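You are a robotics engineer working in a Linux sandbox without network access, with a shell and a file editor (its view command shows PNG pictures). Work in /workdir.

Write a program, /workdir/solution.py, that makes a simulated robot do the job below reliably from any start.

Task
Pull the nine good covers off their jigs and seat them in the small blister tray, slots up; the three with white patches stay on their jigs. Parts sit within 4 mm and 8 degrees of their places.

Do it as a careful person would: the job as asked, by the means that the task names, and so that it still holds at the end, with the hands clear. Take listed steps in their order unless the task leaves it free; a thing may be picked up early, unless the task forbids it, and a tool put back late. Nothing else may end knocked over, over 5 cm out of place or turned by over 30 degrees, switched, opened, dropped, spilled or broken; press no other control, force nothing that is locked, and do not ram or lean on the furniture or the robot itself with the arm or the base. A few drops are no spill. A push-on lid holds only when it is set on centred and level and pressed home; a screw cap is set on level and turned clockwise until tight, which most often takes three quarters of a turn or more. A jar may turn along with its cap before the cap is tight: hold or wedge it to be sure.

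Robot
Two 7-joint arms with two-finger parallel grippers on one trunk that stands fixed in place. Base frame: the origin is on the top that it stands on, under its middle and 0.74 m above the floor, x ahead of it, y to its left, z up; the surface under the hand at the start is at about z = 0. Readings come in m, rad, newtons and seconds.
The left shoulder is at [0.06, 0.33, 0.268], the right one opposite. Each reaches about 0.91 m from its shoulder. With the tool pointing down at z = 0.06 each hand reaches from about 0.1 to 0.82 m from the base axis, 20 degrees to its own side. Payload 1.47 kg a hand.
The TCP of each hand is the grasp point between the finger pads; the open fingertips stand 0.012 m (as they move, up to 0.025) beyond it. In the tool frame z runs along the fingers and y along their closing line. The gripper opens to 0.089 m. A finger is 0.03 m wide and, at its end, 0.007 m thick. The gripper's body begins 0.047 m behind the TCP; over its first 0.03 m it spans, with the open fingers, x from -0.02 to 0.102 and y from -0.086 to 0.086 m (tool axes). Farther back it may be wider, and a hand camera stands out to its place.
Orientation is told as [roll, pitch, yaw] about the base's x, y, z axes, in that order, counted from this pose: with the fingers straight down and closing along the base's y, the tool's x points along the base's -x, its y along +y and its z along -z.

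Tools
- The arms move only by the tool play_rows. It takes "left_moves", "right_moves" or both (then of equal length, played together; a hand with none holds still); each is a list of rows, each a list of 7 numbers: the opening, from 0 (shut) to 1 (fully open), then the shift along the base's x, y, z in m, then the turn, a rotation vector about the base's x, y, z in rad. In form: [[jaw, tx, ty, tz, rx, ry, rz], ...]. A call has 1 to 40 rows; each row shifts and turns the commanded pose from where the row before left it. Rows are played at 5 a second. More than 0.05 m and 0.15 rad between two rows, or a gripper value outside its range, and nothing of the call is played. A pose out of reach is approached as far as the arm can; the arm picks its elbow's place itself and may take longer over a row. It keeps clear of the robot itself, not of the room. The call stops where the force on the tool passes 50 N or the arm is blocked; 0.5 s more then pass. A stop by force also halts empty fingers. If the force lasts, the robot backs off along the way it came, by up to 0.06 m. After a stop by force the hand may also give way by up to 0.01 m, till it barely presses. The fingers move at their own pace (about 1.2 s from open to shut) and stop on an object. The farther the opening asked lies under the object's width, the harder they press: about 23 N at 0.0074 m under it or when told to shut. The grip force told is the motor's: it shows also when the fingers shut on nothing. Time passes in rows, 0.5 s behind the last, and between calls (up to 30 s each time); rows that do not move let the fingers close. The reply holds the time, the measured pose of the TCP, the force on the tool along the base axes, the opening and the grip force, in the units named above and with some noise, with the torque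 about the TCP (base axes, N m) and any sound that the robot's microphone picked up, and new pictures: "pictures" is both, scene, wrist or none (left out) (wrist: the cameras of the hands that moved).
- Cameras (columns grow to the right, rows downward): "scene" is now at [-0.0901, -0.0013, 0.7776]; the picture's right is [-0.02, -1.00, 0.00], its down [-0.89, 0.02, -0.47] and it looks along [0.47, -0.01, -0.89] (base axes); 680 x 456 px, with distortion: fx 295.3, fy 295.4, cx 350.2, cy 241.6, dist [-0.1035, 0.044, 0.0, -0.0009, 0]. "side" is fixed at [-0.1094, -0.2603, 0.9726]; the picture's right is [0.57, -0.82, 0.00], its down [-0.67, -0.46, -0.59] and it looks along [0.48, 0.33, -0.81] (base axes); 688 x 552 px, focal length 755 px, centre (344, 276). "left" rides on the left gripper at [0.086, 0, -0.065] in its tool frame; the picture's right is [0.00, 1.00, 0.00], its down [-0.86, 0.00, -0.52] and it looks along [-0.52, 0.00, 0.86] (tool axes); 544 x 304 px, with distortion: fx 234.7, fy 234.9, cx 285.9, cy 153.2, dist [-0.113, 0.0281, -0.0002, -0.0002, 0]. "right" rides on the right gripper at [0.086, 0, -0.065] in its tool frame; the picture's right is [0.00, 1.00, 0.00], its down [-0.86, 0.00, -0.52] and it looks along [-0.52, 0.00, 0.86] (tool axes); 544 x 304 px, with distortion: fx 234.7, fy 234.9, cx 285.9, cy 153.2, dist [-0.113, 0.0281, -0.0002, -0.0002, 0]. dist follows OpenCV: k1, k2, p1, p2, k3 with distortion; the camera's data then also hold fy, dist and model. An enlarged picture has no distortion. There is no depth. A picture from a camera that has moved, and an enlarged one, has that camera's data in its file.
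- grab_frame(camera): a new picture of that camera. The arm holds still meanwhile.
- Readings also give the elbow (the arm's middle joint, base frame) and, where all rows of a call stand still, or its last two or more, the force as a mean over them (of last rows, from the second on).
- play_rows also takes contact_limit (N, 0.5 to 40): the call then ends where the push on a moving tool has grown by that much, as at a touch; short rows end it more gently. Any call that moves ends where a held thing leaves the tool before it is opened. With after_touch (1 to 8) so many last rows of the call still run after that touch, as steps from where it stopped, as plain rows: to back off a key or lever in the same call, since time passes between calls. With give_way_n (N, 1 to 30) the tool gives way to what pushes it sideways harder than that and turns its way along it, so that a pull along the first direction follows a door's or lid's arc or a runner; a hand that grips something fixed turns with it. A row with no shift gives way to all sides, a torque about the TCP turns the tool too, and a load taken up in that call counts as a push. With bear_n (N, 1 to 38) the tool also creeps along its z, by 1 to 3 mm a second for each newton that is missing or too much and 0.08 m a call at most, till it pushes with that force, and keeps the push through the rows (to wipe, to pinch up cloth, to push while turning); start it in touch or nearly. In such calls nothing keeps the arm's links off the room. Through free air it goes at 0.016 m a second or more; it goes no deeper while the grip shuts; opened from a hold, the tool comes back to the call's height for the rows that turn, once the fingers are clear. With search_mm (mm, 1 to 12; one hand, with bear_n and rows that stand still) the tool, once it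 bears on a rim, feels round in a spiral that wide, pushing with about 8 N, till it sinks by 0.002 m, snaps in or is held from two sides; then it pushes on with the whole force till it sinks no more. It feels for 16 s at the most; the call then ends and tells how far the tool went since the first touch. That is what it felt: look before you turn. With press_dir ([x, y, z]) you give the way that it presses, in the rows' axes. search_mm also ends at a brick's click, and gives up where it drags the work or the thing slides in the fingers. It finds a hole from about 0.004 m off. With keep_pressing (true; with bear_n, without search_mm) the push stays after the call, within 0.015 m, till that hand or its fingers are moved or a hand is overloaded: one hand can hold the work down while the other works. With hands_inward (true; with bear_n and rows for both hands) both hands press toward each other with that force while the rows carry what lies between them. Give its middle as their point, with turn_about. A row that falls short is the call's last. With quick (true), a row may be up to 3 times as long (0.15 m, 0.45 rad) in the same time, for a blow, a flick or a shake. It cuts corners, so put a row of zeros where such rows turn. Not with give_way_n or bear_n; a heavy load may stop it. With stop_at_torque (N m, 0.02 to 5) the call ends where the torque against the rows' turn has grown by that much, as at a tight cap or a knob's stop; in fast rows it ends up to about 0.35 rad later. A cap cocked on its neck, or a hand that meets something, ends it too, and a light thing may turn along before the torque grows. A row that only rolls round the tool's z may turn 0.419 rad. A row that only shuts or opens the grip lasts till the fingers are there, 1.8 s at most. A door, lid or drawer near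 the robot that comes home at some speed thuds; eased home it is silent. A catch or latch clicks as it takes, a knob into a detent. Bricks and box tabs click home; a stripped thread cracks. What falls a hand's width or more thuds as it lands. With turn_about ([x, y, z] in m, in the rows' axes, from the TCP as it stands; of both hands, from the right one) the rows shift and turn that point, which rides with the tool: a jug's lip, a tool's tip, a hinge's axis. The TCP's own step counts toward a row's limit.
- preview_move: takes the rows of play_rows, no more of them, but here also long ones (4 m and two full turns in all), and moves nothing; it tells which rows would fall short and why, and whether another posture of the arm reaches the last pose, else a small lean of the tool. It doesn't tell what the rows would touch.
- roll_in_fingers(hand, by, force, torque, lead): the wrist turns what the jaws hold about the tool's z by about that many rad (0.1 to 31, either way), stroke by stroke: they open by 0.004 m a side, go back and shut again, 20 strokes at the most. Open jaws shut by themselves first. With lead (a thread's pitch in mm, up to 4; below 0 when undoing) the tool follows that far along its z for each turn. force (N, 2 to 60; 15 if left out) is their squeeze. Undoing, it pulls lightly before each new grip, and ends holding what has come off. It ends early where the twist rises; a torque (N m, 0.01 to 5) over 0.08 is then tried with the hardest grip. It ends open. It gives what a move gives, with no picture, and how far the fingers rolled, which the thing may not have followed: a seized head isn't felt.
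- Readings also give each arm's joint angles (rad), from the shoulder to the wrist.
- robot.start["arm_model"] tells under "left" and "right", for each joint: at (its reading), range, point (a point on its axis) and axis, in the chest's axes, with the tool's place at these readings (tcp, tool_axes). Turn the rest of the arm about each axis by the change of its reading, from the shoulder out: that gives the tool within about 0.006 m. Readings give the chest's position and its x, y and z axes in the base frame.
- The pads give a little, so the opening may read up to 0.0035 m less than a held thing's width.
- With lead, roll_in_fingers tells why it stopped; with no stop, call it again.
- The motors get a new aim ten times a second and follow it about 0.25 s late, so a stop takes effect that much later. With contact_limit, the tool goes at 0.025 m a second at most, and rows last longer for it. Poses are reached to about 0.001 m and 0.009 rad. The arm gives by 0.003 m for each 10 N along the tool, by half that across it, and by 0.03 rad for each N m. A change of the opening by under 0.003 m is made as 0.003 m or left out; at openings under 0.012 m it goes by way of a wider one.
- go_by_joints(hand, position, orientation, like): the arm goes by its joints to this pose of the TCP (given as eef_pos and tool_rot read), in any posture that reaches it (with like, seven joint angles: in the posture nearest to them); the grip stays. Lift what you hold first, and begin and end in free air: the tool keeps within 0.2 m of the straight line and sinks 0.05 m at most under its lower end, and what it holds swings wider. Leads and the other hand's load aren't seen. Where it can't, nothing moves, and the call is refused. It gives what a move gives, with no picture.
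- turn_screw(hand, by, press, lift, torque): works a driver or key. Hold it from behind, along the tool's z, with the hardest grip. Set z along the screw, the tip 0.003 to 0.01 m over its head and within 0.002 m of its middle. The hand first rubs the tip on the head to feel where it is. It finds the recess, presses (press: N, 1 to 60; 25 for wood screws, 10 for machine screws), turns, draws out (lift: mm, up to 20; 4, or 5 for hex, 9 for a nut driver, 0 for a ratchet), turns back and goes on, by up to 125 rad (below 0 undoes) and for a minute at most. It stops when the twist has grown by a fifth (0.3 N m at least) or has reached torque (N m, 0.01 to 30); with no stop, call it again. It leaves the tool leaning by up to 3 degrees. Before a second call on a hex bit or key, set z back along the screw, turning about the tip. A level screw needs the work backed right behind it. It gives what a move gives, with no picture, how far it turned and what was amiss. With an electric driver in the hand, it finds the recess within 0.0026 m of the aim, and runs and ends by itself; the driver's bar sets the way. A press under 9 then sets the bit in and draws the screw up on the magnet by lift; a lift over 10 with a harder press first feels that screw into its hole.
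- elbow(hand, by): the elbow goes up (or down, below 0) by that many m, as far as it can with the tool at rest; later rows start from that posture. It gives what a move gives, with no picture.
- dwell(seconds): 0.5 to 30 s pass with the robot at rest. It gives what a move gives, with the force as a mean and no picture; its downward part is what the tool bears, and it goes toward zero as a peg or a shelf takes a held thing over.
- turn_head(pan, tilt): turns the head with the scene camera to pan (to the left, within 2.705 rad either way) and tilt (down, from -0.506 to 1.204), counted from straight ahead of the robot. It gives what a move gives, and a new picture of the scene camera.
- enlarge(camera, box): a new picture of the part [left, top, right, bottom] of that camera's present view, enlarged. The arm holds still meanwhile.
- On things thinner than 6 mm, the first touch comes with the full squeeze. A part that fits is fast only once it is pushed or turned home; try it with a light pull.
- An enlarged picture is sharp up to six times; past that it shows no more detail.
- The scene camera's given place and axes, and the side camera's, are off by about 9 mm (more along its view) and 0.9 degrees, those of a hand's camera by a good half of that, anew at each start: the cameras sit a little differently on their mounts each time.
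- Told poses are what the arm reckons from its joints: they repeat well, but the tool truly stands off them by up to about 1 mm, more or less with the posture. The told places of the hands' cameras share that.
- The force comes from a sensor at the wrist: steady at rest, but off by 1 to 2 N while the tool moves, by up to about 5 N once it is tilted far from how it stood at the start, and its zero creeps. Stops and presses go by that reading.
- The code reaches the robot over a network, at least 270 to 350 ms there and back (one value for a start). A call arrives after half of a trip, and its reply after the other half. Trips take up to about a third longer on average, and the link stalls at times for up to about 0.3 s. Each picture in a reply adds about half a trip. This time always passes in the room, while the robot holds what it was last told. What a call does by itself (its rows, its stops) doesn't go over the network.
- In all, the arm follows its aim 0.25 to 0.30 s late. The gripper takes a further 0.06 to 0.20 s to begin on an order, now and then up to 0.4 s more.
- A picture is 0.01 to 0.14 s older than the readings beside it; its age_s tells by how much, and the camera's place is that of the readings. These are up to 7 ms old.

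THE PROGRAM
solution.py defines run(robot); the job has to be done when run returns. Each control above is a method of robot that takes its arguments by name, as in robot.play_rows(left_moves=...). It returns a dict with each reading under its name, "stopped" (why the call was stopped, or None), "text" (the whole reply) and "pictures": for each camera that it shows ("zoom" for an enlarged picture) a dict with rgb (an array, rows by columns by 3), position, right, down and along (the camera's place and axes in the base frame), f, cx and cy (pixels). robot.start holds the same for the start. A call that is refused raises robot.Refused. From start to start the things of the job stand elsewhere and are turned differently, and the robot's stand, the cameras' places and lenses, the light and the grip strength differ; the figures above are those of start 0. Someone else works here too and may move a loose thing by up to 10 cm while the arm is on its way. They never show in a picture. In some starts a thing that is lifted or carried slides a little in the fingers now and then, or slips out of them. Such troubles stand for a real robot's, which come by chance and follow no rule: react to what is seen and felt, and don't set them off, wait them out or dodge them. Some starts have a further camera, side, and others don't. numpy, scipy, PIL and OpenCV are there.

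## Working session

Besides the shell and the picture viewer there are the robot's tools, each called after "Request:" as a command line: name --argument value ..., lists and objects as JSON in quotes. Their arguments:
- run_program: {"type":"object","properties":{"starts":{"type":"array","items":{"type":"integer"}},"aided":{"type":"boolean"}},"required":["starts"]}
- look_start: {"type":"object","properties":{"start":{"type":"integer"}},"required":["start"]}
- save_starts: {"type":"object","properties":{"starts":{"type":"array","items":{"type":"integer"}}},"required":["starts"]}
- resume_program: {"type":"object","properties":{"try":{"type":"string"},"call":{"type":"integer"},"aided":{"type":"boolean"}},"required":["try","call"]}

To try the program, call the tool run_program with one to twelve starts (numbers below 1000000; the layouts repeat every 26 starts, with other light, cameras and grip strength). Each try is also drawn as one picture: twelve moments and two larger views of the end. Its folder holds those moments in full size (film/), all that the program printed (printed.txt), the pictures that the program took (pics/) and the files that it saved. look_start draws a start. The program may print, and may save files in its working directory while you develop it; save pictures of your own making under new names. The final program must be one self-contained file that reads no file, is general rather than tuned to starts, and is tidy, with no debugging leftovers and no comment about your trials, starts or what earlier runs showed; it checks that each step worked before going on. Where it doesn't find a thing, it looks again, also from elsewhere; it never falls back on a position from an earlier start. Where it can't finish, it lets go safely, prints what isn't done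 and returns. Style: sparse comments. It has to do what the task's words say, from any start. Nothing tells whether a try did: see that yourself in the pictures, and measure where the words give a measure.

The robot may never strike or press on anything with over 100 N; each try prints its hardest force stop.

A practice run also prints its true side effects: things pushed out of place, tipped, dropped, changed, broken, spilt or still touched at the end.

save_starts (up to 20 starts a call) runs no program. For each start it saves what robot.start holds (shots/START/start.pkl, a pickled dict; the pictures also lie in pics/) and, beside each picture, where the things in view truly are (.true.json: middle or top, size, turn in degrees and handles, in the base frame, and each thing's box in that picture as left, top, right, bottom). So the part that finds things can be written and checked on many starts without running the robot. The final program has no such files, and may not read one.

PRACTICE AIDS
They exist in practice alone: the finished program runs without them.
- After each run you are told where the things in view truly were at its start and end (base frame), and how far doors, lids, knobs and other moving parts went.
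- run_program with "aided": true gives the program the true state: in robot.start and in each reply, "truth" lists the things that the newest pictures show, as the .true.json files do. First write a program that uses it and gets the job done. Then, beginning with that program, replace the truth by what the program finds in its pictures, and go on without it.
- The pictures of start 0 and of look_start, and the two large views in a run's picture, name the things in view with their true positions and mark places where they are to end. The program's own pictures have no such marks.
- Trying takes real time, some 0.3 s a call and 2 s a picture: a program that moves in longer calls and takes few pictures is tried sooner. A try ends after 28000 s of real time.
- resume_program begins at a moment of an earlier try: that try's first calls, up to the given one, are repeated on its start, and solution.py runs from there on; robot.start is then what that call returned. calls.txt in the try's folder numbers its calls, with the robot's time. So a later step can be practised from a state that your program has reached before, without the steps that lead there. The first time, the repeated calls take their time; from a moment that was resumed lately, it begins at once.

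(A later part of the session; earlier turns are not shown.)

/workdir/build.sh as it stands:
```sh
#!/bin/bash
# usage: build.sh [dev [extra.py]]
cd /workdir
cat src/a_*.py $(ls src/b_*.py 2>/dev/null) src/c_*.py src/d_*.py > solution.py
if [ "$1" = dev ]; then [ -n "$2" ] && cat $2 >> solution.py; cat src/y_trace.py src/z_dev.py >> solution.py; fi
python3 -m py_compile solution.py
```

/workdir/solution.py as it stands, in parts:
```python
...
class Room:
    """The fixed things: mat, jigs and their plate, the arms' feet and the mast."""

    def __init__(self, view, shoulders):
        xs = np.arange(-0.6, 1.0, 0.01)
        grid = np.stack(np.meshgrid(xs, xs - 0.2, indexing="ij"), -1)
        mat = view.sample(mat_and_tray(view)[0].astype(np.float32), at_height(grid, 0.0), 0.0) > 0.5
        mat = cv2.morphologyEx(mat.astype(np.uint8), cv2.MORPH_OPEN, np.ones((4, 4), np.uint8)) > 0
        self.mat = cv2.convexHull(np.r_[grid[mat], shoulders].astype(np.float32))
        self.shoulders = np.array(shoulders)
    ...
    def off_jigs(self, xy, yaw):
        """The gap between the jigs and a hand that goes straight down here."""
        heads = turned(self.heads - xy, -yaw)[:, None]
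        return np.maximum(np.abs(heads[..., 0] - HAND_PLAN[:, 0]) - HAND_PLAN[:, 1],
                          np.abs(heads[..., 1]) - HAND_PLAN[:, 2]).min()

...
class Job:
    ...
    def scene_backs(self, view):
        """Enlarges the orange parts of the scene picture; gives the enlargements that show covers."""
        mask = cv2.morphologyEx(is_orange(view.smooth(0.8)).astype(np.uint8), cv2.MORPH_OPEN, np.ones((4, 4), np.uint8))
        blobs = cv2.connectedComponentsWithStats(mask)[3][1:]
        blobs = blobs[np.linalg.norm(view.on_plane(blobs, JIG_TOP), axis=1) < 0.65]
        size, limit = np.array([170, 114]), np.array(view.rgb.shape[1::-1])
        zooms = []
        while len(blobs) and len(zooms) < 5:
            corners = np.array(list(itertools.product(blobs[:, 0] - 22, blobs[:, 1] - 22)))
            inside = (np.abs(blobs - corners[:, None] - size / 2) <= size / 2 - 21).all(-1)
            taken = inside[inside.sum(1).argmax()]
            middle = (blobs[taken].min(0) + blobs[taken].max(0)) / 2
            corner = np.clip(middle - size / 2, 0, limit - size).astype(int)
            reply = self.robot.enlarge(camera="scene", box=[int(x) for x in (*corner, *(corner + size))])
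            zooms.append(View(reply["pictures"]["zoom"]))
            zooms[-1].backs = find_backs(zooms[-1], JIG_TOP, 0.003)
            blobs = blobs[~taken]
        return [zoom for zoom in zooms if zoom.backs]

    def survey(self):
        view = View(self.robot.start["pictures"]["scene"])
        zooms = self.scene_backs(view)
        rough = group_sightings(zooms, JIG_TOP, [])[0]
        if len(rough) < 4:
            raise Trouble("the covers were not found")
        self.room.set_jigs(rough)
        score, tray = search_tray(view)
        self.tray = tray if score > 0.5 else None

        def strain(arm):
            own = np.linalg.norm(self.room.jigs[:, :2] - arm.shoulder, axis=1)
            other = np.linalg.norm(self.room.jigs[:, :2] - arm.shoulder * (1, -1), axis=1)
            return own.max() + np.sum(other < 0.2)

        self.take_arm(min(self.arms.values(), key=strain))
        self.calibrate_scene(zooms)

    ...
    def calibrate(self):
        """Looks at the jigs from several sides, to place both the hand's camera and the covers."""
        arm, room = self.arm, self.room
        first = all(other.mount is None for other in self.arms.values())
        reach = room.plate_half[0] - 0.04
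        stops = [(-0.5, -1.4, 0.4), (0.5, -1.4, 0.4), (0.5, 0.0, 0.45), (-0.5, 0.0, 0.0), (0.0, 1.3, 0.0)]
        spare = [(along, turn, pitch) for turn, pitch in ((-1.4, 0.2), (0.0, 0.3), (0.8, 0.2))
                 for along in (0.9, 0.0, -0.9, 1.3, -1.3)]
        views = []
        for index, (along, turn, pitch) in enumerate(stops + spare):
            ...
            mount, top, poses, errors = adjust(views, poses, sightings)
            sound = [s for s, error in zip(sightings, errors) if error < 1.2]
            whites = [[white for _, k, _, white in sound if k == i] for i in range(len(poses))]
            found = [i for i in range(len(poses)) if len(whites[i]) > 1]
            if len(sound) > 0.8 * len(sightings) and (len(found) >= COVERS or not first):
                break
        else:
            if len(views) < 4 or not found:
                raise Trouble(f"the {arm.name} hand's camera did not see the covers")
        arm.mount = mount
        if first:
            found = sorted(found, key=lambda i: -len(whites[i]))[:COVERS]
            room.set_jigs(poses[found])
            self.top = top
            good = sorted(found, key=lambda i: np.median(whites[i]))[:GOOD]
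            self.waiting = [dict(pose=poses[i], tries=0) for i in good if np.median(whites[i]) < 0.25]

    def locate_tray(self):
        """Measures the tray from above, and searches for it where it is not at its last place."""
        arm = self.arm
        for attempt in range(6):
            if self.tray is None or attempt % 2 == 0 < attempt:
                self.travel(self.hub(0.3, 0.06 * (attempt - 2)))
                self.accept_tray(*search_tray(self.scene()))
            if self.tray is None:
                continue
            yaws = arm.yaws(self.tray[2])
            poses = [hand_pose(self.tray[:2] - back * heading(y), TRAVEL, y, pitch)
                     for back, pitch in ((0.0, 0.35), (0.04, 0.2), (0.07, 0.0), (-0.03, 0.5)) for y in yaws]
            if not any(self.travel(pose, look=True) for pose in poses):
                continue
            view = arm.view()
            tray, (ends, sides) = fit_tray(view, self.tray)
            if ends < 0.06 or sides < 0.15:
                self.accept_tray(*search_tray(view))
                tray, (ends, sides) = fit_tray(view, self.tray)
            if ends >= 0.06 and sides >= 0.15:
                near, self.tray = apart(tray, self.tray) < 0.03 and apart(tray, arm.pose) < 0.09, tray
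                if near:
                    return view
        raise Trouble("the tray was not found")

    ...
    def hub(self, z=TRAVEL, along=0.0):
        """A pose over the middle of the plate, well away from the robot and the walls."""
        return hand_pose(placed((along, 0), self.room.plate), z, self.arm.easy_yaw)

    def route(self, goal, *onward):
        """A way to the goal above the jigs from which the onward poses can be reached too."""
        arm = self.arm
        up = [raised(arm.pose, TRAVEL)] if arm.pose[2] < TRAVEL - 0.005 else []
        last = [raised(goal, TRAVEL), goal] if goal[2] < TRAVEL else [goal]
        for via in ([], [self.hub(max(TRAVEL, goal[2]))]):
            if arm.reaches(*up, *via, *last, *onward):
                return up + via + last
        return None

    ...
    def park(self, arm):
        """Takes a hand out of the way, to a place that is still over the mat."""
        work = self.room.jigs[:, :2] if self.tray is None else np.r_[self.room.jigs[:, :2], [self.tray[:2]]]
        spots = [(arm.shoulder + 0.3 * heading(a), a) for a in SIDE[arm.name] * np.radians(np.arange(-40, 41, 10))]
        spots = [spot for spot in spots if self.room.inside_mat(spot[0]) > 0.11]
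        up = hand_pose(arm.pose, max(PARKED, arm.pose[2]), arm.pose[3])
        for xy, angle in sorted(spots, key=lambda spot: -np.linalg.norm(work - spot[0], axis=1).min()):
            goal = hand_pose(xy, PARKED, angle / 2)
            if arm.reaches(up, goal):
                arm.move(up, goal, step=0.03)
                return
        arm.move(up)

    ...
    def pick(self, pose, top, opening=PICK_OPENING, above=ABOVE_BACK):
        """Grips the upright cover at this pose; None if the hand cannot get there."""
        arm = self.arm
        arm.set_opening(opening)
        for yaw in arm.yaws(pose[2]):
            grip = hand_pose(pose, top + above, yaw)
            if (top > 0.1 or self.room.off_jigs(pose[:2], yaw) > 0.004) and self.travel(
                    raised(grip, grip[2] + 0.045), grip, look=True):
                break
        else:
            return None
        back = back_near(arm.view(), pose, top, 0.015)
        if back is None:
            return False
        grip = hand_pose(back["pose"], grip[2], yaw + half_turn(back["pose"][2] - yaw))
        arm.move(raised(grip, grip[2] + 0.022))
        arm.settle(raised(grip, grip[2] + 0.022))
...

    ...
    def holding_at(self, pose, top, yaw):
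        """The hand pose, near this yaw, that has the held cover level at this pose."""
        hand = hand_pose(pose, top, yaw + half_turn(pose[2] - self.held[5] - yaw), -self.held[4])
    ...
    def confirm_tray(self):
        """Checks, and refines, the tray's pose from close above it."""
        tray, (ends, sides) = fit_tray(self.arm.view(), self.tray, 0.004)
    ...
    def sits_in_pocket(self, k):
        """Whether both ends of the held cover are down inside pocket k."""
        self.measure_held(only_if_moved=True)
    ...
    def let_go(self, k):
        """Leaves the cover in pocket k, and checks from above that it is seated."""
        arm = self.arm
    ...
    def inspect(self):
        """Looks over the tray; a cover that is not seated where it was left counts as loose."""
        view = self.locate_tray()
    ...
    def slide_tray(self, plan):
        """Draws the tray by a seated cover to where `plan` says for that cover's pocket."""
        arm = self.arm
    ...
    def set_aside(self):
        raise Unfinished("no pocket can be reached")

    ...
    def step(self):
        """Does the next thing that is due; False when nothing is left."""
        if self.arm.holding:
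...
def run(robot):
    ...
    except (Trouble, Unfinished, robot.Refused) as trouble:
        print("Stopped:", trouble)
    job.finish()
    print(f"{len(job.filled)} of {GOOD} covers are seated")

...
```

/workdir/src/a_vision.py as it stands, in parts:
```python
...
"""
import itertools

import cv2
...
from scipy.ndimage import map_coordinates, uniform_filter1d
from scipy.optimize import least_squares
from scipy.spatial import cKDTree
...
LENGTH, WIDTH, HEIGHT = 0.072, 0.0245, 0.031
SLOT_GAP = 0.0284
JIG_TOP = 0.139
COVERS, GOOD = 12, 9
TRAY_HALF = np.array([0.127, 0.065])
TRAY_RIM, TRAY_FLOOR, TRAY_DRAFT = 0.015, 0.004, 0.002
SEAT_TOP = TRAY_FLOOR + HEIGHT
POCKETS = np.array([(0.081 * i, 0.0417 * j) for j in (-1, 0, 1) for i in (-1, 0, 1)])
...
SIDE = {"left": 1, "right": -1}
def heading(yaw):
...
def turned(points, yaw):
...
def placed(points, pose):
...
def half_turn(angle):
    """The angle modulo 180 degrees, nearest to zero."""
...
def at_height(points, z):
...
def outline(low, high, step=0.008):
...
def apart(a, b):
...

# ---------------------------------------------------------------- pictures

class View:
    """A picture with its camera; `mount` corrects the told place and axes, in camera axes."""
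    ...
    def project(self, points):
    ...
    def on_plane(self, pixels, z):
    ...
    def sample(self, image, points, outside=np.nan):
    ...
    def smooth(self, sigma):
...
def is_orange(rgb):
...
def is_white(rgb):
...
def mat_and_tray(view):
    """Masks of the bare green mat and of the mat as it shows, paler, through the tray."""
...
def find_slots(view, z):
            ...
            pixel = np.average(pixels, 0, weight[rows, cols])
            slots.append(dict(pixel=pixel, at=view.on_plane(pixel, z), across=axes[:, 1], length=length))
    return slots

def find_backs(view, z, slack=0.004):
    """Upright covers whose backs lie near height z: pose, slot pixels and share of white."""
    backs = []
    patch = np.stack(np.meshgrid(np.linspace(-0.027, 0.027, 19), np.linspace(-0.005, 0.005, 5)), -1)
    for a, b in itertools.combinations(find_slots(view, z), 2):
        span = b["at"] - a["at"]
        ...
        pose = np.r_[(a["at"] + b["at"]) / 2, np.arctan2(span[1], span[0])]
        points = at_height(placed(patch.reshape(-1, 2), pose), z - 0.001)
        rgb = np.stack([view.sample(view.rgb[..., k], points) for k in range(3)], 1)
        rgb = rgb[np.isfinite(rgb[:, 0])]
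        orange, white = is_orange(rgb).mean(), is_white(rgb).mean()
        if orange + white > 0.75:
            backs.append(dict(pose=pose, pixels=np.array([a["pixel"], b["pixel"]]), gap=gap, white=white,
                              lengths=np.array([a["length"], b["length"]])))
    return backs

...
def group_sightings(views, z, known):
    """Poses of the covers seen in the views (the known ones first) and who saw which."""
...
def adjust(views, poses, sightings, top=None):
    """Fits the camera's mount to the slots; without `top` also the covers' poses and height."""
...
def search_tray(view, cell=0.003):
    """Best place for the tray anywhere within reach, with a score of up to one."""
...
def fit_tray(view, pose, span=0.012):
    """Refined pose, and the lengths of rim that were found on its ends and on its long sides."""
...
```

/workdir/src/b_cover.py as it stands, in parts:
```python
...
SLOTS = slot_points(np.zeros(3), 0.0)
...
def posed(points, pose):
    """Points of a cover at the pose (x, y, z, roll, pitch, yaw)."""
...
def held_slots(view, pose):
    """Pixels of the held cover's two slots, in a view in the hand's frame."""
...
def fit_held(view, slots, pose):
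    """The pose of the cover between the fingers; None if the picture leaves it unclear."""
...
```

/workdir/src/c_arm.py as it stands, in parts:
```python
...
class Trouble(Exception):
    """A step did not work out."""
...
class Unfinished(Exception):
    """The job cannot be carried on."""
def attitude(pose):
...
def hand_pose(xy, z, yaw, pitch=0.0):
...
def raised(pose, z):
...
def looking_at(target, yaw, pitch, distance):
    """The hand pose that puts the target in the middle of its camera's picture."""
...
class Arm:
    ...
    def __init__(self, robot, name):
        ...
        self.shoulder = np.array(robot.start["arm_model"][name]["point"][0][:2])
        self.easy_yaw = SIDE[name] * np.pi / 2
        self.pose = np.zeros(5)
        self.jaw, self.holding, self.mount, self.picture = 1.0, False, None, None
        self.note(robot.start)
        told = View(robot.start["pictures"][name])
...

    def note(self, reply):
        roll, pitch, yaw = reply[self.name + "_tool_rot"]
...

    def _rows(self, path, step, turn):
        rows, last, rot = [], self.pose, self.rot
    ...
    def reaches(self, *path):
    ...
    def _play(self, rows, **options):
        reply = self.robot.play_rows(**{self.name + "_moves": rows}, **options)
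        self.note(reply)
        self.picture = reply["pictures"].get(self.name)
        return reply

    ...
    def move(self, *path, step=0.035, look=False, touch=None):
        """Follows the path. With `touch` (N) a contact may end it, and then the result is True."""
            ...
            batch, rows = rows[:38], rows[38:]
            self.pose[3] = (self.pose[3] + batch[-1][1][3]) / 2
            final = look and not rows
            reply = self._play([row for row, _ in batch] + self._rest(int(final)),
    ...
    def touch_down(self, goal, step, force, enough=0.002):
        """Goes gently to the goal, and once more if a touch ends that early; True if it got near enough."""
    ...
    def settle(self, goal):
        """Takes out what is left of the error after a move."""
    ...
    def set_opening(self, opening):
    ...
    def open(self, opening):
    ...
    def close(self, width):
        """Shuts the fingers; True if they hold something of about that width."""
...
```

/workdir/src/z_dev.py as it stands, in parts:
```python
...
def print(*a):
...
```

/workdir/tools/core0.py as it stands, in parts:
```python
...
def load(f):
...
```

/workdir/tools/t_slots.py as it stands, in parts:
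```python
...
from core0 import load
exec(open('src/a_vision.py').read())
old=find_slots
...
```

```bash
cd /workdir && cp -r src /tmp/src_v1 && python3 - <<'E'
p='src/c_arm.py'
s=open(p).read()
s=s.replace('''        self.easy_yaw = SIDE[name] * np.pi / 2
        self.pose = np.zeros(5)
        self.jaw, self.holding, self.mount, self.picture = 1.0, False, None, None
''','''        self.side, self.easy_yaw = SIDE[name], SIDE[name] * np.pi / 2
        self.jaw, self.holding, self.mount, self.unreached = 1.0, False, None, []
''')
a=s.index('    def note(self, reply):'); b=s.index('    def _rows(')
s=s[:a]+'''    def bearing(self, xy):
        return np.arctan2(xy[1] - self.shoulder[1], xy[0] - self.shoulder[0])

    def twist(self, xy, yaw):
        """The angle that the last joint has with the hand here."""
        return self.side * (yaw - self.bearing(xy)) - np.pi

    def note(self, reply):
        """Takes over the readings; the yaw counts whole turns of the wrist too."""
        position, (roll, pitch, yaw) = reply[self.name + "_eef_pos"], reply[self.name + "_tool_rot"]
        self.joints, self.opening = reply[self.name + "_joint angles"], reply[self.name + "_opening"]
        self.rot = Rot.from_euler("xyz", [roll, pitch, yaw])
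        yaw += self.side * 2 * np.pi * np.round((self.joints[6] - self.twist(position, yaw)) / (2 * np.pi))
        self.pose = np.r_[position, yaw, pitch]
        self.picture = reply.get("pictures", {}).get(self.name)

    def yaws(self, pose, period=np.pi):
        """The yaws in which the hand lines up with this pose on the table, the easiest first."""
        options = pose[2] % period + period * np.arange(-8, 8)
        return sorted(options[np.abs(self.twist(pose, options)) < 2.8], key=lambda yaw: abs(yaw - self.easy_yaw))

    def straighten(self):
        """Brings the elbow back over the line from the shoulder to the hand."""
        like = [-self.side * self.bearing(self.pose), -0.3, 0, 2.1, 0, 1.35, self.twist(self.pose, self.pose[3])]
        with contextlib.suppress(self.robot.Refused):
            self.note(self.robot.go_by_joints(hand=self.name, position=self.pose[:3].tolist(), like=np.array(like).tolist(),
                                              orientation=self.rot.as_euler("xyz").tolist()))

'''+s[b:]
s=s.replace('''        self.note(reply)
        self.picture = reply["pictures"].get(self.name)
        return reply''','''        self.note(reply)
        return reply''')
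s=s.replace('''            self.pose[3] = (self.pose[3] + batch[-1][1][3]) / 2
''','')
open(p,'w').write(s)

p='src/a_vision.py'
s=open(p).read()
s=s.replace('import itertools\n','import contextlib\nimport itertools\n')
s=s.replace('import least_squares','import least_squares, linear_sum_assignment')
s=s.replace('''def find_backs(view, z, slack=0.004):
    """Upright covers whose backs lie near height z: pose, slot pixels and share of white."""
    backs = []
    patch = np.stack(np.meshgrid(np.linspace(-0.027, 0.027, 19), np.linspace(-0.005, 0.005, 5)), -1)
''','''def back_colours(view, pose, z):
    """The shares of orange and of white where the back of a cover at this pose would show."""
    patch = np.stack(np.meshgrid(np.linspace(-0.027, 0.027, 19), np.linspace(-0.005, 0.005, 5)), -1)
    points = at_height(placed(patch.reshape(-1, 2), pose), z - 0.001)
    rgb = np.stack([view.sample(view.rgb[..., k], points) for k in range(3)], 1)
    seen = max(np.isfinite(rgb[:, 0]).sum(), 1)
    return is_orange(rgb).sum() / seen, is_white(rgb).sum() / seen


def find_backs(view, z, slack=0.004):
    """Upright covers whose backs lie near height z: pose, slot pixels and share of white."""
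    backs = []
''')
s=s.replace('''        points = at_height(placed(patch.reshape(-1, 2), pose), z - 0.001)
        rgb = np.stack([view.sample(view.rgb[..., k], points) for k in range(3)], 1)
        rgb = rgb[np.isfinite(rgb[:, 0])]
        orange, white = is_orange(rgb).mean(), is_white(rgb).mean()
        if orange + white > 0.75:
            backs.append(dict(pose=pose, pixels=np.array([a["pixel"], b["pixel"]]), gap=gap, white=white,
                              lengths=np.array([a["length"], b["length"]])))
''','''        orange, white = back_colours(view, pose, z)
        if orange + white > 0.75:
            backs.append(dict(pose=pose, pixels=np.array([a["pixel"], b["pixel"]]), gap=gap, white=white))
''')
s=s.replace("across=axes[:, 1], length=length))","across=axes[:, 1]))")
open(p,'w').write(s)
E
cat > src/d_job.py <<'E'


# ---------------------------------------------------------------- room to work in

TRAVEL, PARKED = 0.205, 0.36
NEAREST, FARTHEST = 0.222, 0.675
ABOVE_BACK = 0.005
PICK_OPENING, POCKET_OPENING = 0.045, 0.033
HAND_PLAN = np.array([[0.0, 0.036, 0.054], [0.0, 0.015, 0.068], [-0.025, 0.085, 0.018]])
COVER_OUTLINE = outline((-LENGTH / 2, -WIDTH / 2), (LENGTH / 2, WIDTH / 2))
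TRAY_OUTLINE = outline(-TRAY_HALF, TRAY_HALF, 0.02)


def pocket_pose(tray, k):
    return np.r_[placed(POCKETS[k], tray), tray[2]]


def back_near(view, pose, z, radius):
    backs = [back for back in find_backs(view, z) if apart(back["pose"], pose) < radius]
    return min(backs, key=lambda back: apart(back["pose"], pose), default=None)


def shows_cover(view, pose, z):
    orange, white = back_colours(view, pose, z)
    return orange > 0.5 and orange + white > 0.85


def is_seated(view, tray, k):
    back = back_near(view, pocket_pose(tray, k), SEAT_TOP, 0.004)
    return back is not None and abs(back["gap"] - SLOT_GAP) < 0.001 and abs(half_turn(back["pose"][2] - tray[2])) < 0.12


class Room:
    """The fixed things: mat, jigs and their plate, the arms' feet and the mast."""

    def __init__(self, view, shoulders):
        xs = np.arange(-0.6, 1.0, 0.01)
        grid = np.stack(np.meshgrid(xs, xs - 0.2, indexing="ij"), -1)
        mat = view.sample(mat_and_tray(view)[0].astype(np.float32), at_height(grid, 0.0), 0.0) > 0.5
        mat = cv2.morphologyEx(mat.astype(np.uint8), cv2.MORPH_OPEN, np.ones((4, 4), np.uint8)) > 0
        self.mat = cv2.convexHull(np.r_[grid[mat], shoulders].astype(np.float32))
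        self.shoulders = np.array(shoulders)
        self.jigs = np.zeros((0, 3))

    def set_jigs(self, poses):
        self.jigs = np.array(poses)
        self.heads = np.concatenate([placed(COVER_OUTLINE, pose) for pose in poses])
        centres = self.jigs[:, :2] - self.jigs[:, :2].mean(0)
        along = np.linalg.svd(centres)[2][0]
        self.plate = np.r_[self.jigs[:, :2].mean(0), np.arctan2(along[1], along[0])]
        self.plate_half = np.abs(turned(centres, -self.plate[2])).max(0) + (0.04, 0.03)

    def inside_mat(self, xy):
        return cv2.pointPolygonTest(self.mat, (float(xy[0]), float(xy[1])), True)

    def off_plate(self, points):
        return (np.abs(turned(points - self.plate[:2], -self.plate[2])) - self.plate_half).max(-1)

    def off_robot(self, points):
        feet = np.linalg.norm(np.asarray(points)[..., None, :] - self.shoulders, axis=-1).min(-1)
        return np.minimum(feet - 0.07, np.linalg.norm(points, axis=-1) - 0.06)

    def off_jigs(self, xy, yaw):
        """The gap between the jigs and a hand that goes straight down here."""
        heads = turned(self.heads - xy, -yaw)[:, None]
        return np.maximum(np.abs(heads[..., 0] - HAND_PLAN[:, 0]) - HAND_PLAN[:, 1],
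                          np.abs(heads[..., 1]) - HAND_PLAN[:, 2]).min()

    def suits(self, arm, pose, top=SEAT_TOP, margin=0.0):
        """Whether the arm has room for a cover that stands at this pose."""
        own, other = apart(pose, arm.shoulder), apart(pose, arm.shoulder * (1, -1))
        on_jig = top > 0.1
        reach = min(own - (0.17 if on_jig else NEAREST), FARTHEST - own, other - 0.17, np.hypot(*pose[:2]) - 0.115,
                    *(apart(pose, spot) - 0.02 for spot in arm.unreached))
        return reach > margin and (on_jig or any(self.off_jigs(pose[:2], yaw) > 0.006 + margin for yaw in arm.yaws(pose)))

    def tray_gap(self, tray):
        points = placed(TRAY_OUTLINE, tray)
        return min(self.off_plate(points).min(), self.off_robot(points).min(), 0.012)

    def can_slide(self, arm, tray, goal, handle):
        return all(self.tray_gap(pose) > min(self.tray_gap(tray), 0.008) - 0.002 and self.suits(arm, pocket_pose(pose, handle))
                   for pose in np.linspace(goal, tray, 4, endpoint=False))


# ---------------------------------------------------------------- the job

class Job:
    def __init__(self, robot):
        self.robot = robot
        self.arm, self.other = (Arm(robot, name) for name in SIDE)
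        self.scene_mount = np.zeros(6)
        self.room = Room(View(robot.start["pictures"]["scene"]), [self.arm.shoulder, self.other.shoulder])
        self.tray, self.top = None, JIG_TOP
        self.waiting, self.loose, self.filled = [], [], set()
        self.held, self.misses, self.slid = np.zeros(6), 0, np.zeros(3)

    # -------- looking around

    def scene(self):
        return View(self.robot.grab_frame(camera="scene")["pictures"]["scene"], self.scene_mount)

    def scene_backs(self, view):
        """Enlarges the orange parts of the scene picture; gives the enlargements that show covers."""
        mask = cv2.morphologyEx(is_orange(view.smooth(0.8)).astype(np.uint8), cv2.MORPH_OPEN, np.ones((4, 4), np.uint8))
        blobs = cv2.connectedComponentsWithStats(mask)[3][1:]
        blobs = blobs[np.linalg.norm(view.on_plane(blobs, JIG_TOP), axis=1) < 0.65]
        size, limit = np.array([170, 114]), np.array(view.rgb.shape[1::-1])
        zooms = []
        while len(blobs) and len(zooms) < 5:
            corners = np.array(list(itertools.product(blobs[:, 0] - 22, blobs[:, 1] - 22)))
            inside = (np.abs(blobs - corners[:, None] - size / 2) <= size / 2 - 21).all(-1)
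            taken = inside[inside.sum(1).argmax()]
            middle = (blobs[taken].min(0) + blobs[taken].max(0)) / 2
            corner = np.clip(middle - size / 2, 0, limit - size).astype(int)
            reply = self.robot.enlarge(camera="scene", box=[int(x) for x in (*corner, *(corner + size))])
            zooms.append(View(reply["pictures"]["zoom"]))
            zooms[-1].backs = find_backs(zooms[-1], JIG_TOP, 0.003)
            blobs = blobs[~taken]
        return [zoom for zoom in zooms if zoom.backs]

    def survey(self):
        """Finds the jigs roughly with the head's camera, and then exactly with the better placed hand's."""
        view = View(self.robot.start["pictures"]["scene"])
        for pan in (0.0, 0.6, -0.6, 0.0, None):
            zooms = self.scene_backs(view)
            rough = group_sightings(zooms, JIG_TOP, [])[0]
            if len(rough) >= 4:
                break
            if pan is None:
                raise Unfinished("the covers were not found")
            if pan == 0:
                self.park(self.arm)
                self.park(self.other)
            view = View(self.robot.turn_head(pan=pan, tilt=1.05)["pictures"]["scene"])
        self.room.set_jigs(rough)
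        self.accept_tray(*search_tray(view))

        def strain(arm):
            own = np.linalg.norm(self.room.jigs[:, :2] - arm.shoulder, axis=1)
            other = np.linalg.norm(self.room.jigs[:, :2] - arm.shoulder * (1, -1), axis=1)
            return own.max() + np.sum(other < 0.2)

        self.other, self.arm = sorted((self.arm, self.other), key=strain)
        self.change_arm()
        self.calibrate_scene(zooms)

    def calibrate_scene(self, zooms):
        seen = np.array([back["pose"][:2] for zoom in zooms for back in zoom.backs])
        jigs = cKDTree(self.room.jigs[:, :2])
        shifts = [jig - seen[0] for jig in jigs.data if apart(jig, seen[0]) < 0.055] + [np.zeros(2)]
        shift = min(shifts, key=lambda s: np.median(jigs.query(seen + s)[0]))
        _, sightings = group_sightings(zooms, self.top, self.room.jigs - np.r_[shift, 0])
        sightings = [s for s in sightings if s[1] < len(self.room.jigs)]
        if len(sightings) >= 4:
            self.scene_mount = adjust(zooms, self.room.jigs, sightings, self.top)[0]
            if self.tray is not None:
                self.tray[:2] += shift

    def calibrate(self):
        """Looks at the jigs from several sides, to place both the hand's camera and the covers."""
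        arm, room, first = self.arm, self.room, self.other.mount is None
        reach = room.plate_half[0] - 0.04
        stops = [(-0.5, -1.3, 0.4), (0.5, -1.3, 0.4), (0.5, 0.0, 0.45), (-0.5, 0.0, 0.0), (0.0, 1.3, 0.0)]
        spare = [(along, turn, pitch) for turn, pitch in ((-1.0, 0.2), (0.0, 0.3), (0.8, 0.2))
                 for along in (0.9, 0.0, -0.9, 1.3, -1.3)]
        views, yaws, found = [], [], []
        for index, (along, turn, pitch) in enumerate(stops + spare):
            target = np.r_[placed((along * reach, 0), room.plate), JIG_TOP]
            yaw = arm.easy_yaw + arm.side * turn
            yaw += arm.side * max(0, -2.7 - arm.twist(target, yaw))
            if self.travel(looking_at(target, yaw, pitch, 0.24), look=True):
                views.append(arm.view())
                views[-1].backs = find_backs(views[-1], JIG_TOP)
                yaws += [yaw] * (len(views[-1].backs) > 1)
            if index < len(stops) - 1 or len(yaws) < 4 or np.ptp(yaws) < 1.2:
                continue
            poses, sightings = group_sightings(views, JIG_TOP, [] if first else room.jigs)
            mount, top, poses, errors = adjust(views, poses, sightings)
            sound = [s for s, error in zip(sightings, errors) if error < 1.2]
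            whites = [[white for _, k, _, white in sound if k == i] for i in range(len(poses))]
            found = [i for i in range(len(poses)) if len(whites[i]) > 1]
            if len(sound) > 0.8 * len(sightings) and (len(found) >= COVERS or not first):
                break
        if not found:
            raise Unfinished(f"the {arm.name} hand's camera did not see the covers")
        arm.mount = mount
        if first:
            found = sorted(found, key=lambda i: -len(whites[i]))[:COVERS]
            room.set_jigs(poses[found])
            self.top = top
            good = sorted(found, key=lambda i: np.median(whites[i]))[:GOOD]
            self.waiting = [dict(pose=poses[i], top=top, tries=0) for i in good if np.median(whites[i]) < 0.25]

    def locate_tray(self):
        """Measures the tray from above, and searches for it where it is not at its last place."""
        arm = self.arm
        for attempt in range(6):
            if self.tray is None or attempt % 2 == 0 < attempt:
                self.travel(self.hub(0.3, 0.06 * (attempt - 2)))
                self.accept_tray(*search_tray(self.scene()))
            if self.tray is None:
                continue
            poses = [hand_pose(self.tray[:2] - back * heading(yaw), TRAVEL, yaw, pitch)
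                     for back, pitch in ((0.0, 0.35), (0.04, 0.2), (0.07, 0.0), (-0.03, 0.5)) for yaw in arm.yaws(self.tray)]
            if not any(self.travel(pose, look=True) for pose in poses):
                continue
            view = arm.view()
            tray, (ends, sides) = fit_tray(view, self.tray)
            if ends < 0.06 or sides < 0.15:
                self.accept_tray(*search_tray(view))
                tray, (ends, sides) = fit_tray(view, self.tray)
            if ends >= 0.06 and sides >= 0.15:
                near, self.tray = apart(tray, self.tray) < 0.03 and apart(tray, arm.pose) < 0.09, tray
                if near:
                    return view
        raise Trouble("the tray was not found")

    def accept_tray(self, score, tray):
        if score > 0.3:
            if self.tray is not None:
                tray[2] = self.tray[2] + half_turn(tray[2] - self.tray[2])
            self.tray = tray

    # -------- getting about

    def hub(self, z=TRAVEL, along=0.0):
        """A pose over the middle of the plate, well away from the robot and the walls."""
        return hand_pose(placed((along, 0), self.room.plate), z, self.arm.easy_yaw)

    def route(self, goal, *onward):
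        """A way to the goal above the jigs from which the onward poses can be reached too."""
        arm = self.arm
        up = [raised(arm.pose, TRAVEL)] if arm.pose[2] < TRAVEL - 0.005 else []
        last = [raised(goal, TRAVEL), goal] if goal[2] < TRAVEL else [goal]
        for via in ([], [self.hub(max(TRAVEL, goal[2]))]):
            if arm.reaches(*up, *via, *last, *onward):
                return up + via + last
        return None

    def travel(self, goal, *onward, look=False):
        path = self.route(goal, *onward)
        if path is not None:
            self.arm.move(*path, look=look)
        return path is not None

    def ease_posture(self):
        if max(abs(self.arm.joints[2]), abs(self.arm.joints[4])) > 0.6 and self.travel(self.hub(0.3)):
            self.arm.straighten()

    def park(self, arm):
        """Takes a hand out of the way, to a place that is still over the mat."""
        work = np.array([(0.3, 0.0, 0.0), *self.room.jigs] + ([] if self.tray is None else [self.tray]))[:, :2]
        spots = arm.shoulder + 0.3 * heading(arm.side * np.radians(np.arange(-40, 41, 10))).T
        up = hand_pose(arm.pose, max(PARKED, arm.pose[2]), arm.pose[3])
        for xy in sorted(spots, key=lambda xy: -np.linalg.norm(work - xy, axis=1).min()):
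            goal = hand_pose(xy, PARKED, arm.bearing(xy) + arm.side * (np.pi + (2.6 if arm.joints[6] > 1 else -2.6)))
            if self.room.inside_mat(xy) > 0.11 and arm.reaches(up, goal):
                arm.move(up, goal, step=0.03)
                return
        arm.move(up)

    def change_arm(self):
        self.park(self.arm)
        self.arm, self.other = self.other, self.arm
        self.ease_posture()
        if self.arm.mount is None:
            self.calibrate()

    # -------- sharing out the work

    def empty_pockets(self):
        return [k for k in range(len(POCKETS)) if k not in self.filled]

    def share(self, tray, margin=0.0):
        """For each waiting cover, the arm that can take it to a pocket: the working arm as far as possible, or None."""
        empty = self.empty_pockets()
        cost = np.full((len(self.waiting), len(empty)), 100)
        for rank, arm in ((1, self.other), (0, self.arm)):
            if arm.mount is not None:
                covers = [self.room.suits(arm, cover["pose"], cover["top"]) for cover in self.waiting]
                pockets = [self.room.suits(arm, pocket_pose(tray, k), margin=margin) for k in empty]
                cost[np.outer(covers, pockets)] = rank
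        arms = [None] * len(self.waiting)
        for i, j in zip(*linear_sum_assignment(cost)):
            arms[i] = {0: self.arm, 1: self.other}.get(cost[i, j])
        return arms

    def next_cover(self):
        arms = self.share(self.tray)
        if None in arms and self.other.mount is None and not self.filled:
            self.change_arm()
            self.locate_tray()
        elif None in arms and self.slide_tray(self.better_place):
            pass
        elif self.arm in arms:
            covers = [cover for cover, arm in zip(self.waiting, arms) if arm is self.arm]
            self.pull_cover(min(covers, key=lambda cover: (cover["tries"], apart(cover["pose"], self.tray))))
        elif self.other in arms or self.other.mount is None:
            self.change_arm()
            self.locate_tray()
        else:
            raise Unfinished("the remaining covers or pockets are out of reach")

    # -------- taking a cover

    def pick(self, pose, top, opening=PICK_OPENING, above=ABOVE_BACK):
        """Grips the upright cover at this pose; None if the hand cannot get there."""
        arm = self.arm
        self.ease_posture()
        arm.set_opening(opening)
        for yaw in arm.yaws(pose):
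            grip = hand_pose(pose, top + above, yaw)
            if (top > 0.1 or self.room.off_jigs(pose[:2], yaw) > 0.004) and self.travel(
                    raised(grip, grip[2] + 0.045), grip, look=True):
                break
        else:
            arm.unreached.append(pose)
            return None
        back = back_near(arm.view(), pose, top, 0.015)
        if back is not None:
            grip = hand_pose(back["pose"], grip[2], yaw + half_turn(back["pose"][2] - yaw))
        elif not shows_cover(arm.view(), pose, top):
            return False
        arm.move(raised(grip, grip[2] + 0.022))
        arm.settle(raised(grip, grip[2] + 0.022))
        if not (arm.touch_down(grip, 0.005, 4) and arm.close(WIDTH)):
            arm.open(opening)
            arm.move(raised(arm.pose, grip[2] + 0.045), step=0.012, look=True)
            return False
        self.held, self.misses = np.array([0, 0, top - arm.pose[2], 0, 0, 0]), 0
        return True

    def pull_cover(self, cover):
        arm, pose, top = self.arm, cover["pose"], cover["top"]
        gripped = self.pick(pose, top)
        if gripped is None:
            return
        cover["tries"] += 1
        if gripped:
            try:
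                arm.move(raised(arm.pose, arm.pose[2] + 0.034), step=0.006)
            except Dropped:
                arm.open(PICK_OPENING)
                arm.move(raised(arm.pose, top + 0.05), step=0.012, look=True)
        if arm.holding or not shows_cover(arm.view(), pose, top):
            self.waiting = [other for other in self.waiting if other is not cover]
            self.loose += [] if arm.holding else [pose[:2]]
        elif cover["tries"] % 3 == 0:
            arm.unreached.append(pose)

    # -------- seating it

    def measure_held(self, only_if_moved=False):
        view = self.arm.view(own=True)
        slots = held_slots(view, self.held)
        if slots is None or only_if_moved and np.abs(view.project(posed(SLOTS, self.held)) - slots).max() < 1.5:
            return
        pose = fit_held(view, slots, self.held)
        if pose is not None:
            self.held = pose

    def holding_at(self, pose, top, yaw):
        """The hand pose, near this yaw, that has the held cover level at this pose."""
        hand = hand_pose(pose, top, yaw + half_turn(pose[2] - self.held[5] - yaw), -self.held[4])
        hand[:3] -= attitude(hand).apply(self.held[:3])
        return hand

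    def choose_pocket(self):
        """Goes over an empty pocket: one that the other arm cannot fill, or first a handle to slide the tray by."""
        arm, poses = self.arm, {k: pocket_pose(self.tray, k) for k in self.empty_pockets()}
        usable = [k for k in poses if self.room.suits(arm, poses[k])]
        shared = [k for k in poses if self.other.mount is not None and self.room.suits(self.other, poses[k])]
        needs_handle = not self.filled and len({*usable, *shared}) < len(poses)
        usable.sort(key=lambda k: np.linalg.norm(POCKETS[k]) if needs_handle else k in shared)
        skip = self.misses // 3 % max(len(usable), 1)
        for k in usable[skip:] + usable[:skip]:
            for yaw in arm.yaws(poses[k]):
                seat = self.holding_at(poses[k], SEAT_TOP, yaw)
                if self.room.off_jigs(seat[:2], seat[3]) > 0.005 and self.travel(
                        raised(seat, seat[2] + HEIGHT + 0.018), seat, look=True):
                    return k, seat
            arm.unreached.append(poses[k])
        return None, None

    def confirm_tray(self):
        """Checks, and refines, the tray's pose from close above it."""
        tray, (ends, sides) = fit_tray(self.arm.view(), self.tray, 0.004)
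        shift = turned(tray[:2] - self.tray[:2], -tray[2]) * (ends > 0.1, 1)
        if sides < 0.08 or np.abs(shift).max() > 0.003 + 0.001 * self.misses or abs(tray[2] - self.tray[2]) > 0.025:
            return False
        self.tray = np.r_[placed(shift, self.tray), (tray[2] + self.tray[2]) / 2]
        return True

    def sits_in_pocket(self, k):
        """Whether both ends of the held cover are down inside pocket k."""
        self.measure_held(only_if_moved=True)
        feet = posed(np.array([(-0.031, 0, -HEIGHT), (0.031, 0, -HEIGHT)]), self.held)
        feet = self.arm.rot.apply(feet) + self.arm.pose[:3]
        return (TRAY_FLOOR - 0.003 < feet[:, 2].mean() and feet[:, 2].max() < TRAY_RIM - 0.005
                and apart(feet.mean(0), pocket_pose(self.tray, k)) < 0.004)

    def seat_cover(self):
        arm = self.arm
        k, seat = self.choose_pocket()
        if k is None:
            return self.set_aside()
        hover = arm.pose[2]
        self.measure_held()
        if not self.confirm_tray():
            self.misses += 1
            return self.locate_tray()
        seat = self.holding_at(pocket_pose(self.tray, k), SEAT_TOP, seat[3])
        seat[:2] += (0, 0.0015, -0.0015)[self.misses % 3] * heading(seat[3])
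        entry = raised(seat, seat[2] + TRAY_RIM - TRAY_FLOOR + 0.006)
        arm.move(raised(seat, seat[2] + HEIGHT + 0.006), entry, step=0.012)
        arm.settle(entry)
        arm.touch_down(raised(seat, seat[2] - 0.004), 0.0015, 3, enough=0.008)
        if not self.sits_in_pocket(k):
            self.misses += 1
            arm.move(raised(arm.pose, hover), step=0.012)
            return self.locate_tray()
        self.let_go(k)

    def let_go(self, k):
        """Leaves the cover in pocket k, and checks from above that it is seated."""
        arm = self.arm
        arm.open(POCKET_OPENING)
        self.filled.add(k)
        self.misses = 0
        arm.move(raised(arm.pose, arm.pose[2] + 0.02), step=0.007)
        arm.move(raised(arm.pose, arm.pose[2] + 0.03), look=True)
        if not (self.confirm_tray() and is_seated(arm.view(), self.tray, k)):
            self.inspect()

    def inspect(self):
        """Looks over the tray; a cover that is not seated where it was left counts as loose."""
        view = self.locate_tray()
        for k in [k for k in self.filled if not is_seated(view, self.tray, k)]:
            pocket = pocket_pose(self.tray, k)
            for height, yaw in itertools.product((0.09, TRAVEL), self.arm.yaws(pocket)):
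                clear = height == TRAVEL or self.room.suits(self.arm, pocket) and self.room.off_jigs(pocket[:2], yaw) > 0.005
                if clear and self.travel(hand_pose(pocket, height, yaw), look=True) and is_seated(self.arm.view(), self.tray, k):
                    break
            else:
                self.filled.remove(k)
                self.loose.append(pocket[:2])

    # -------- sliding the tray

    def better_place(self, handle):
        """The nearest tray pose that lets all the rest be done, and that it can be slid to by this pocket."""
        steps = np.arange(-0.14, 0.141, 0.01)
        moves = np.array(list(itertools.product(steps, steps, np.radians([0, -12, 12, -24, 24]))))
        for goal in self.tray + moves[np.argsort(np.hypot(moves[:, 0], moves[:, 1]) + 0.25 * np.abs(moves[:, 2]))]:
            if self.room.can_slide(self.arm, self.tray, goal, handle) and None not in self.share(goal, 0.008):
                return goal
        return None

    def slide_tray(self, plan):
        """Draws the tray by a seated cover to where `plan` says for that cover's pocket."""
        arm = self.arm
        handles = [k for k in self.filled if self.room.suits(arm, pocket_pose(self.tray, k))]
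        for k in sorted(handles, key=lambda k: np.linalg.norm(POCKETS[k]))[:3]:
            start, goal = self.tray, plan(k)
            gripped = goal is not None and self.pick(pocket_pose(start, k), SEAT_TOP, POCKET_OPENING, 0.009)
            if not gripped:
                continue
            offset = arm.pose - hand_pose(pocket_pose(start, k), -0.001, start[2])
            path = [hand_pose(pocket_pose(tray, k), 0, tray[2]) + offset for tray in np.linspace(start, goal, 4)]
            if arm.reaches(*path):
                arm.move(*path, step=0.005, touch=8)
            self.tray = start + (goal - start) * apart(arm.pose, path[0]) / max(apart(path[-1], path[0]), 1e-3)
            arm.open(POCKET_OPENING)
            arm.move(raised(arm.pose, arm.pose[2] + 0.02), step=0.007)
            self.inspect()
            self.slid += self.tray - start
            return True
        return False

    def put_tray_back(self):
        """Slides the tray back if it was drawn far from its place; True if it did."""
        if np.hypot(*self.slid[:2]) < 0.03 and abs(self.slid[2]) < 0.25:
            return False

        def home(handle):
            goal = self.tray - self.slid
            return goal if self.room.can_slide(self.arm, self.tray, goal, handle) else None

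        if self.slide_tray(home) or self.other.mount is None:
            return True
        self.change_arm()
        self.locate_tray()
        return self.slide_tray(home)

    # -------- loose covers

    def set_aside(self):
        raise Unfinished("no pocket can be reached")

    def fetch_loose(self):
        print("LOOSE", self.loose.pop().round(3))
        self.travel(self.hub(0.33, -0.1))
        self.robot.enlarge(camera="scene", box=[220, 165, 440, 335])
        self.inspect()

    # -------- all of it

    def step(self):
        """Does the next thing that is due; False when nothing is left."""
        if self.arm.holding:
            self.seat_cover()
        elif self.loose:
            self.fetch_loose()
        elif self.waiting:
            self.next_cover()
        elif not self.put_tray_back():
            self.inspect()
            return bool(self.loose)
        return True

    def work(self):
        self.survey()
        self.locate_tray()
        for _ in range(45):
            try:
                if not self.step():
                    return
            except Dropped as trouble:
                print(trouble)
                self.loose.append(self.arm.pose[:2])
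            except Trouble as trouble:
                print(trouble)

    def finish(self):
        self.travel(self.hub(0.3))


def run(robot):
    job = Job(robot)
    try:
        job.work()
    except (Trouble, Unfinished, robot.Refused) as trouble:
        print("Stopped:", trouble)
    job.finish()
    print(f"{len(job.filled)} of {GOOD} covers are seated")
E
python3 - <<'E'
p='/workdir/src/d_job.py'
s=open(p).read()
s=s.replace('''        if self.slide_tray(home) or self.other.mount is None:
            return True
        self.change_arm()
        self.locate_tray()
        return self.slide_tray(home)
''','''        if self.slide_tray(home):
            return True
        if self.other.mount is not None:
            self.change_arm()
            self.locate_tray()
        return self.slide_tray(home)
''')
open(p,'w').write(s)
E
cat > src/y_trace.py <<'E'

_TRACE_F = ["fit_tray", "search_tray", "fit_held", "is_seated", "shows_cover"]
_TRACE_J = ["pick", "choose_pocket", "slide_tray", "seat_cover", "sits_in_pocket", "calibrate", "inspect", "confirm_tray", "change_arm", "better_place"]
E
./build.sh && cat tools/t_room.py | head -50
```

```text
import sys,pickle,json,glob,time
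exec(open('solution.py').read())
np.set_printoptions(precision=3,suppress=True,linewidth=200)
def truth(s):
    T={}
    for f in glob.glob(f'shots/{s}/**/*.true.json',recursive=True):
        j=json.load(open(f)); j=j if isinstance(j,list) else j.get('things',j)
        for t in j: T[(t['name'],tuple(t['centre']))]=t
    return list(T.values())
if __name__=='__main__':
  for s in range(26):
    st=pickle.load(open(f'shots/{s}/start.pkl','rb')); T=truth(s)
    room=Room(View(st['pictures']['scene']),[np.array(st['arm_model'][h]['point'][0][:2]) for h in SIDE])
    room.set_jigs([[*t['centre'][:2],np.radians(t['yaw'])] for t in T if 'cover' in t['name']])
    tr=[t for t in T if 'tray' in t['name']][0]; tray=np.r_[tr['centre'][:2],np.radians(tr['yaw'])]
    sl=np.array([room.slack(pocket_pose(tray,k)) for k in range(9)])
    out=''
    if sl.min()<=0:
        us=sorted([k for k in range(9) if sl[k]>0],key=lambda k:np.linalg.norm(POCKETS[k])); t=time.time()
        g=room.better_place(tray,[j for j in range(9) if j!=us[0]],us[0]); out=(us[0],None if g is None else g-tray,round(time.time()-t,1))
    print(s,len(room.jigs),tray,(sl*1000).round().astype(int),out, sorted({t['name'] for t in T if 'cover' not in t['name'] and 'tray' not in t['name']}))
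```

```bash
cd /workdir && cat > tools/t_plan.py <<'E'
import sys,pickle,json,glob,time
exec(open('solution.py').read())
np.set_printoptions(precision=3,suppress=True,linewidth=200)
def truth(s):
    T={}
    for f in glob.glob(f'shots/{s}/**/*.true.json',recursive=True):
        j=json.load(open(f)); j=j if isinstance(j,list) else j.get('things',j)
        for t in j: T[(t['name'],tuple(t['centre']))]=t
    return list(T.values())
class R: pass
for s in range(26):
    r=R(); r.start=pickle.load(open(f'shots/{s}/start.pkl','rb')); T=truth(s)
    j=Job(r); room=j.room
    room.set_jigs([[*t['centre'][:2],np.radians(t['yaw'])] for t in T if 'cover' in t['name']])
    j.waiting=[dict(pose=np.r_[t['centre'][:2],np.radians(t['yaw'])],top=JIG_TOP,tries=0) for t in T if 'good cover' in t['name']]
    tr=[t for t in T if 'tray' in t['name']][0]; j.tray=np.r_[tr['centre'][:2],np.radians(tr['yaw'])]
    def strain(arm):
        own = np.linalg.norm(room.jigs[:, :2] - arm.shoulder, axis=1)
        other = np.linalg.norm(room.jigs[:, :2] - arm.shoulder * (1, -1), axis=1)
        return own.max() + np.sum(other < 0.2)
    j.arm,j.other=sorted((j.arm,j.other),key=strain); j.arm.mount=0
    out=[j.arm.name[0].upper()]
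    for _ in range(20):
        if not j.waiting: break
        arms=j.share(j.tray)
        def sw():
            j.arm,j.other=j.other,j.arm; j.arm.mount=0; out.append(j.arm.name[0].upper())
        def slide():
            for k in sorted([k for k in j.filled if room.suits(j.arm,pocket_pose(j.tray,k))],key=lambda k:np.linalg.norm(POCKETS[k]))[:3]:
                t=time.time(); g=j.better_place(k)
                if g is not None: out.append('slide%d%s(%.1fs)'%(k,g-j.tray,time.time()-t)); j.tray=g; return True
            if j.filled: out.append('noslide')
        if None in arms and j.other.mount is None and not j.filled: sw()
        elif None in arms and slide(): pass
        elif j.arm in arms:
            c=min([c for c,a in zip(j.waiting,arms) if a is j.arm],key=lambda c:apart(c['pose'],j.tray))
            j.waiting=[w for w in j.waiting if w is not c]
            poses={k: pocket_pose(j.tray,k) for k in j.empty_pockets()}
            usable = [k for k in poses if room.suits(j.arm, poses[k])]
            shared = [k for k in poses if j.other.mount is not None and room.suits(j.other, poses[k])]
            nh = not j.filled and len({*usable, *shared}) < len(poses)
            usable.sort(key=lambda k: np.linalg.norm(POCKETS[k]) if nh else k in shared)
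            j.filled.add(usable[0]); out.append(str(usable[0]))
        elif j.other in arms or j.other.mount is None: sw()
        else: out.append('STUCK'); break
    print(s,len(room.jigs),' '.join(out), np.round([a.pose[3] for a in (j.arm,j.other)],2))
E
python3 tools/t_plan.py
```

```text
0 11 L R 0 1 2 3 4 5 6 L 7 8 [0. 0.]
1 11 L R 0 1 2 3 4 5 6 L 7 8 [0. 0.]
2 10 L R 4 slide4[-0.03  0.    0.  ](0.0s) 0 1 2 3 5 6 L 7 8 [0. 0.]
3 10 L R 4 slide4[-0.01  0.01  0.  ](0.0s) 7 8 0 1 3 5 L 2 6 [0. 0.]
4 10 L 0 1 2 3 4 5 6 7 8 [0. 0.]
5 10 L 0 1 2 3 4 5 6 7 8 [0. 0.]
6 11 R L 4 slide4[-0.03  0.04  0.  ](0.1s) 2 5 8 0 1 R 3 6 7 [-6.28  0.  ]
7 10 L R 0 1 2 3 4 5 6 L 7 8 [0. 0.]
8 11 L R 4 slide4[-0.02  0.    0.  ](0.0s) 0 1 2 3 5 6 7 8 [0. 0.]
9 10 L R 4 slide4[-0.02  0.    0.  ](0.0s) 0 1 2 3 5 6 L 7 8 [0. 0.]
10 11 L R 4 slide4[-0.02  0.    0.  ](0.0s) 2 5 8 0 1 3 L 6 7 [-0. -0.]
11 11 R L 4 slide4[-0.03  0.05  0.  ](0.1s) 0 1 2 3 5 6 R 7 8 [0. 0.]
12 11 L R 4 slide4[-0.04  0.    0.  ](0.0s) 0 1 2 3 5 6 L 7 8 [0. 0.]
13 10 L 0 1 2 3 4 5 6 7 8 [0. 0.]
14 10 L 0 1 2 3 4 5 6 7 8 [0. 0.]
15 11 L R 4 slide4[-0.04  0.    0.  ](0.0s) 0 1 2 3 5 6 L 7 8 [0. 0.]
16 11 L 0 1 2 3 4 5 6 7 8 [0. 0.]
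17 11 L 0 1 2 3 4 5 6 7 8 [-0.  0.]
18 11 R L 4 slide4[-0.03  0.    0.  ](0.0s) 6 0 1 2 3 5 7 R 8 [-6.28  0.  ]
19 10 R L 4 slide4[0.   0.08 0.  ](0.2s) 2 0 1 3 5 R 6 7 8 [-6.28  0.  ]
20 10 L R 4 slide4[-0.02  0.    0.  ](0.0s) 0 1 2 3 5 6 L 7 8 [0. 0.]
21 11 L R 4 slide4[ 0.   -0.05  0.  ](0.1s) 1 2 0 3 5 6 L 7 8 [0. 0.]
22 11 L R 4 slide4[-0.01 -0.01  0.  ](0.0s) 0 1 2 3 5 6 L 7 8 [0. 0.]
23 11 R L 4 slide4[-0.06  0.06  0.  ](0.2s) 3 6 0 1 2 5 7 R 8 [-0.  0.]
24 11 L 0 1 2 3 4 5 6 7 8 [0. 0.]
25 10 R L 7 noslide 2 noslide 5 noslide R noslide 1 noslide 3 noslide 4 noslide 6 noslide STUCK [-0.  0.]
```

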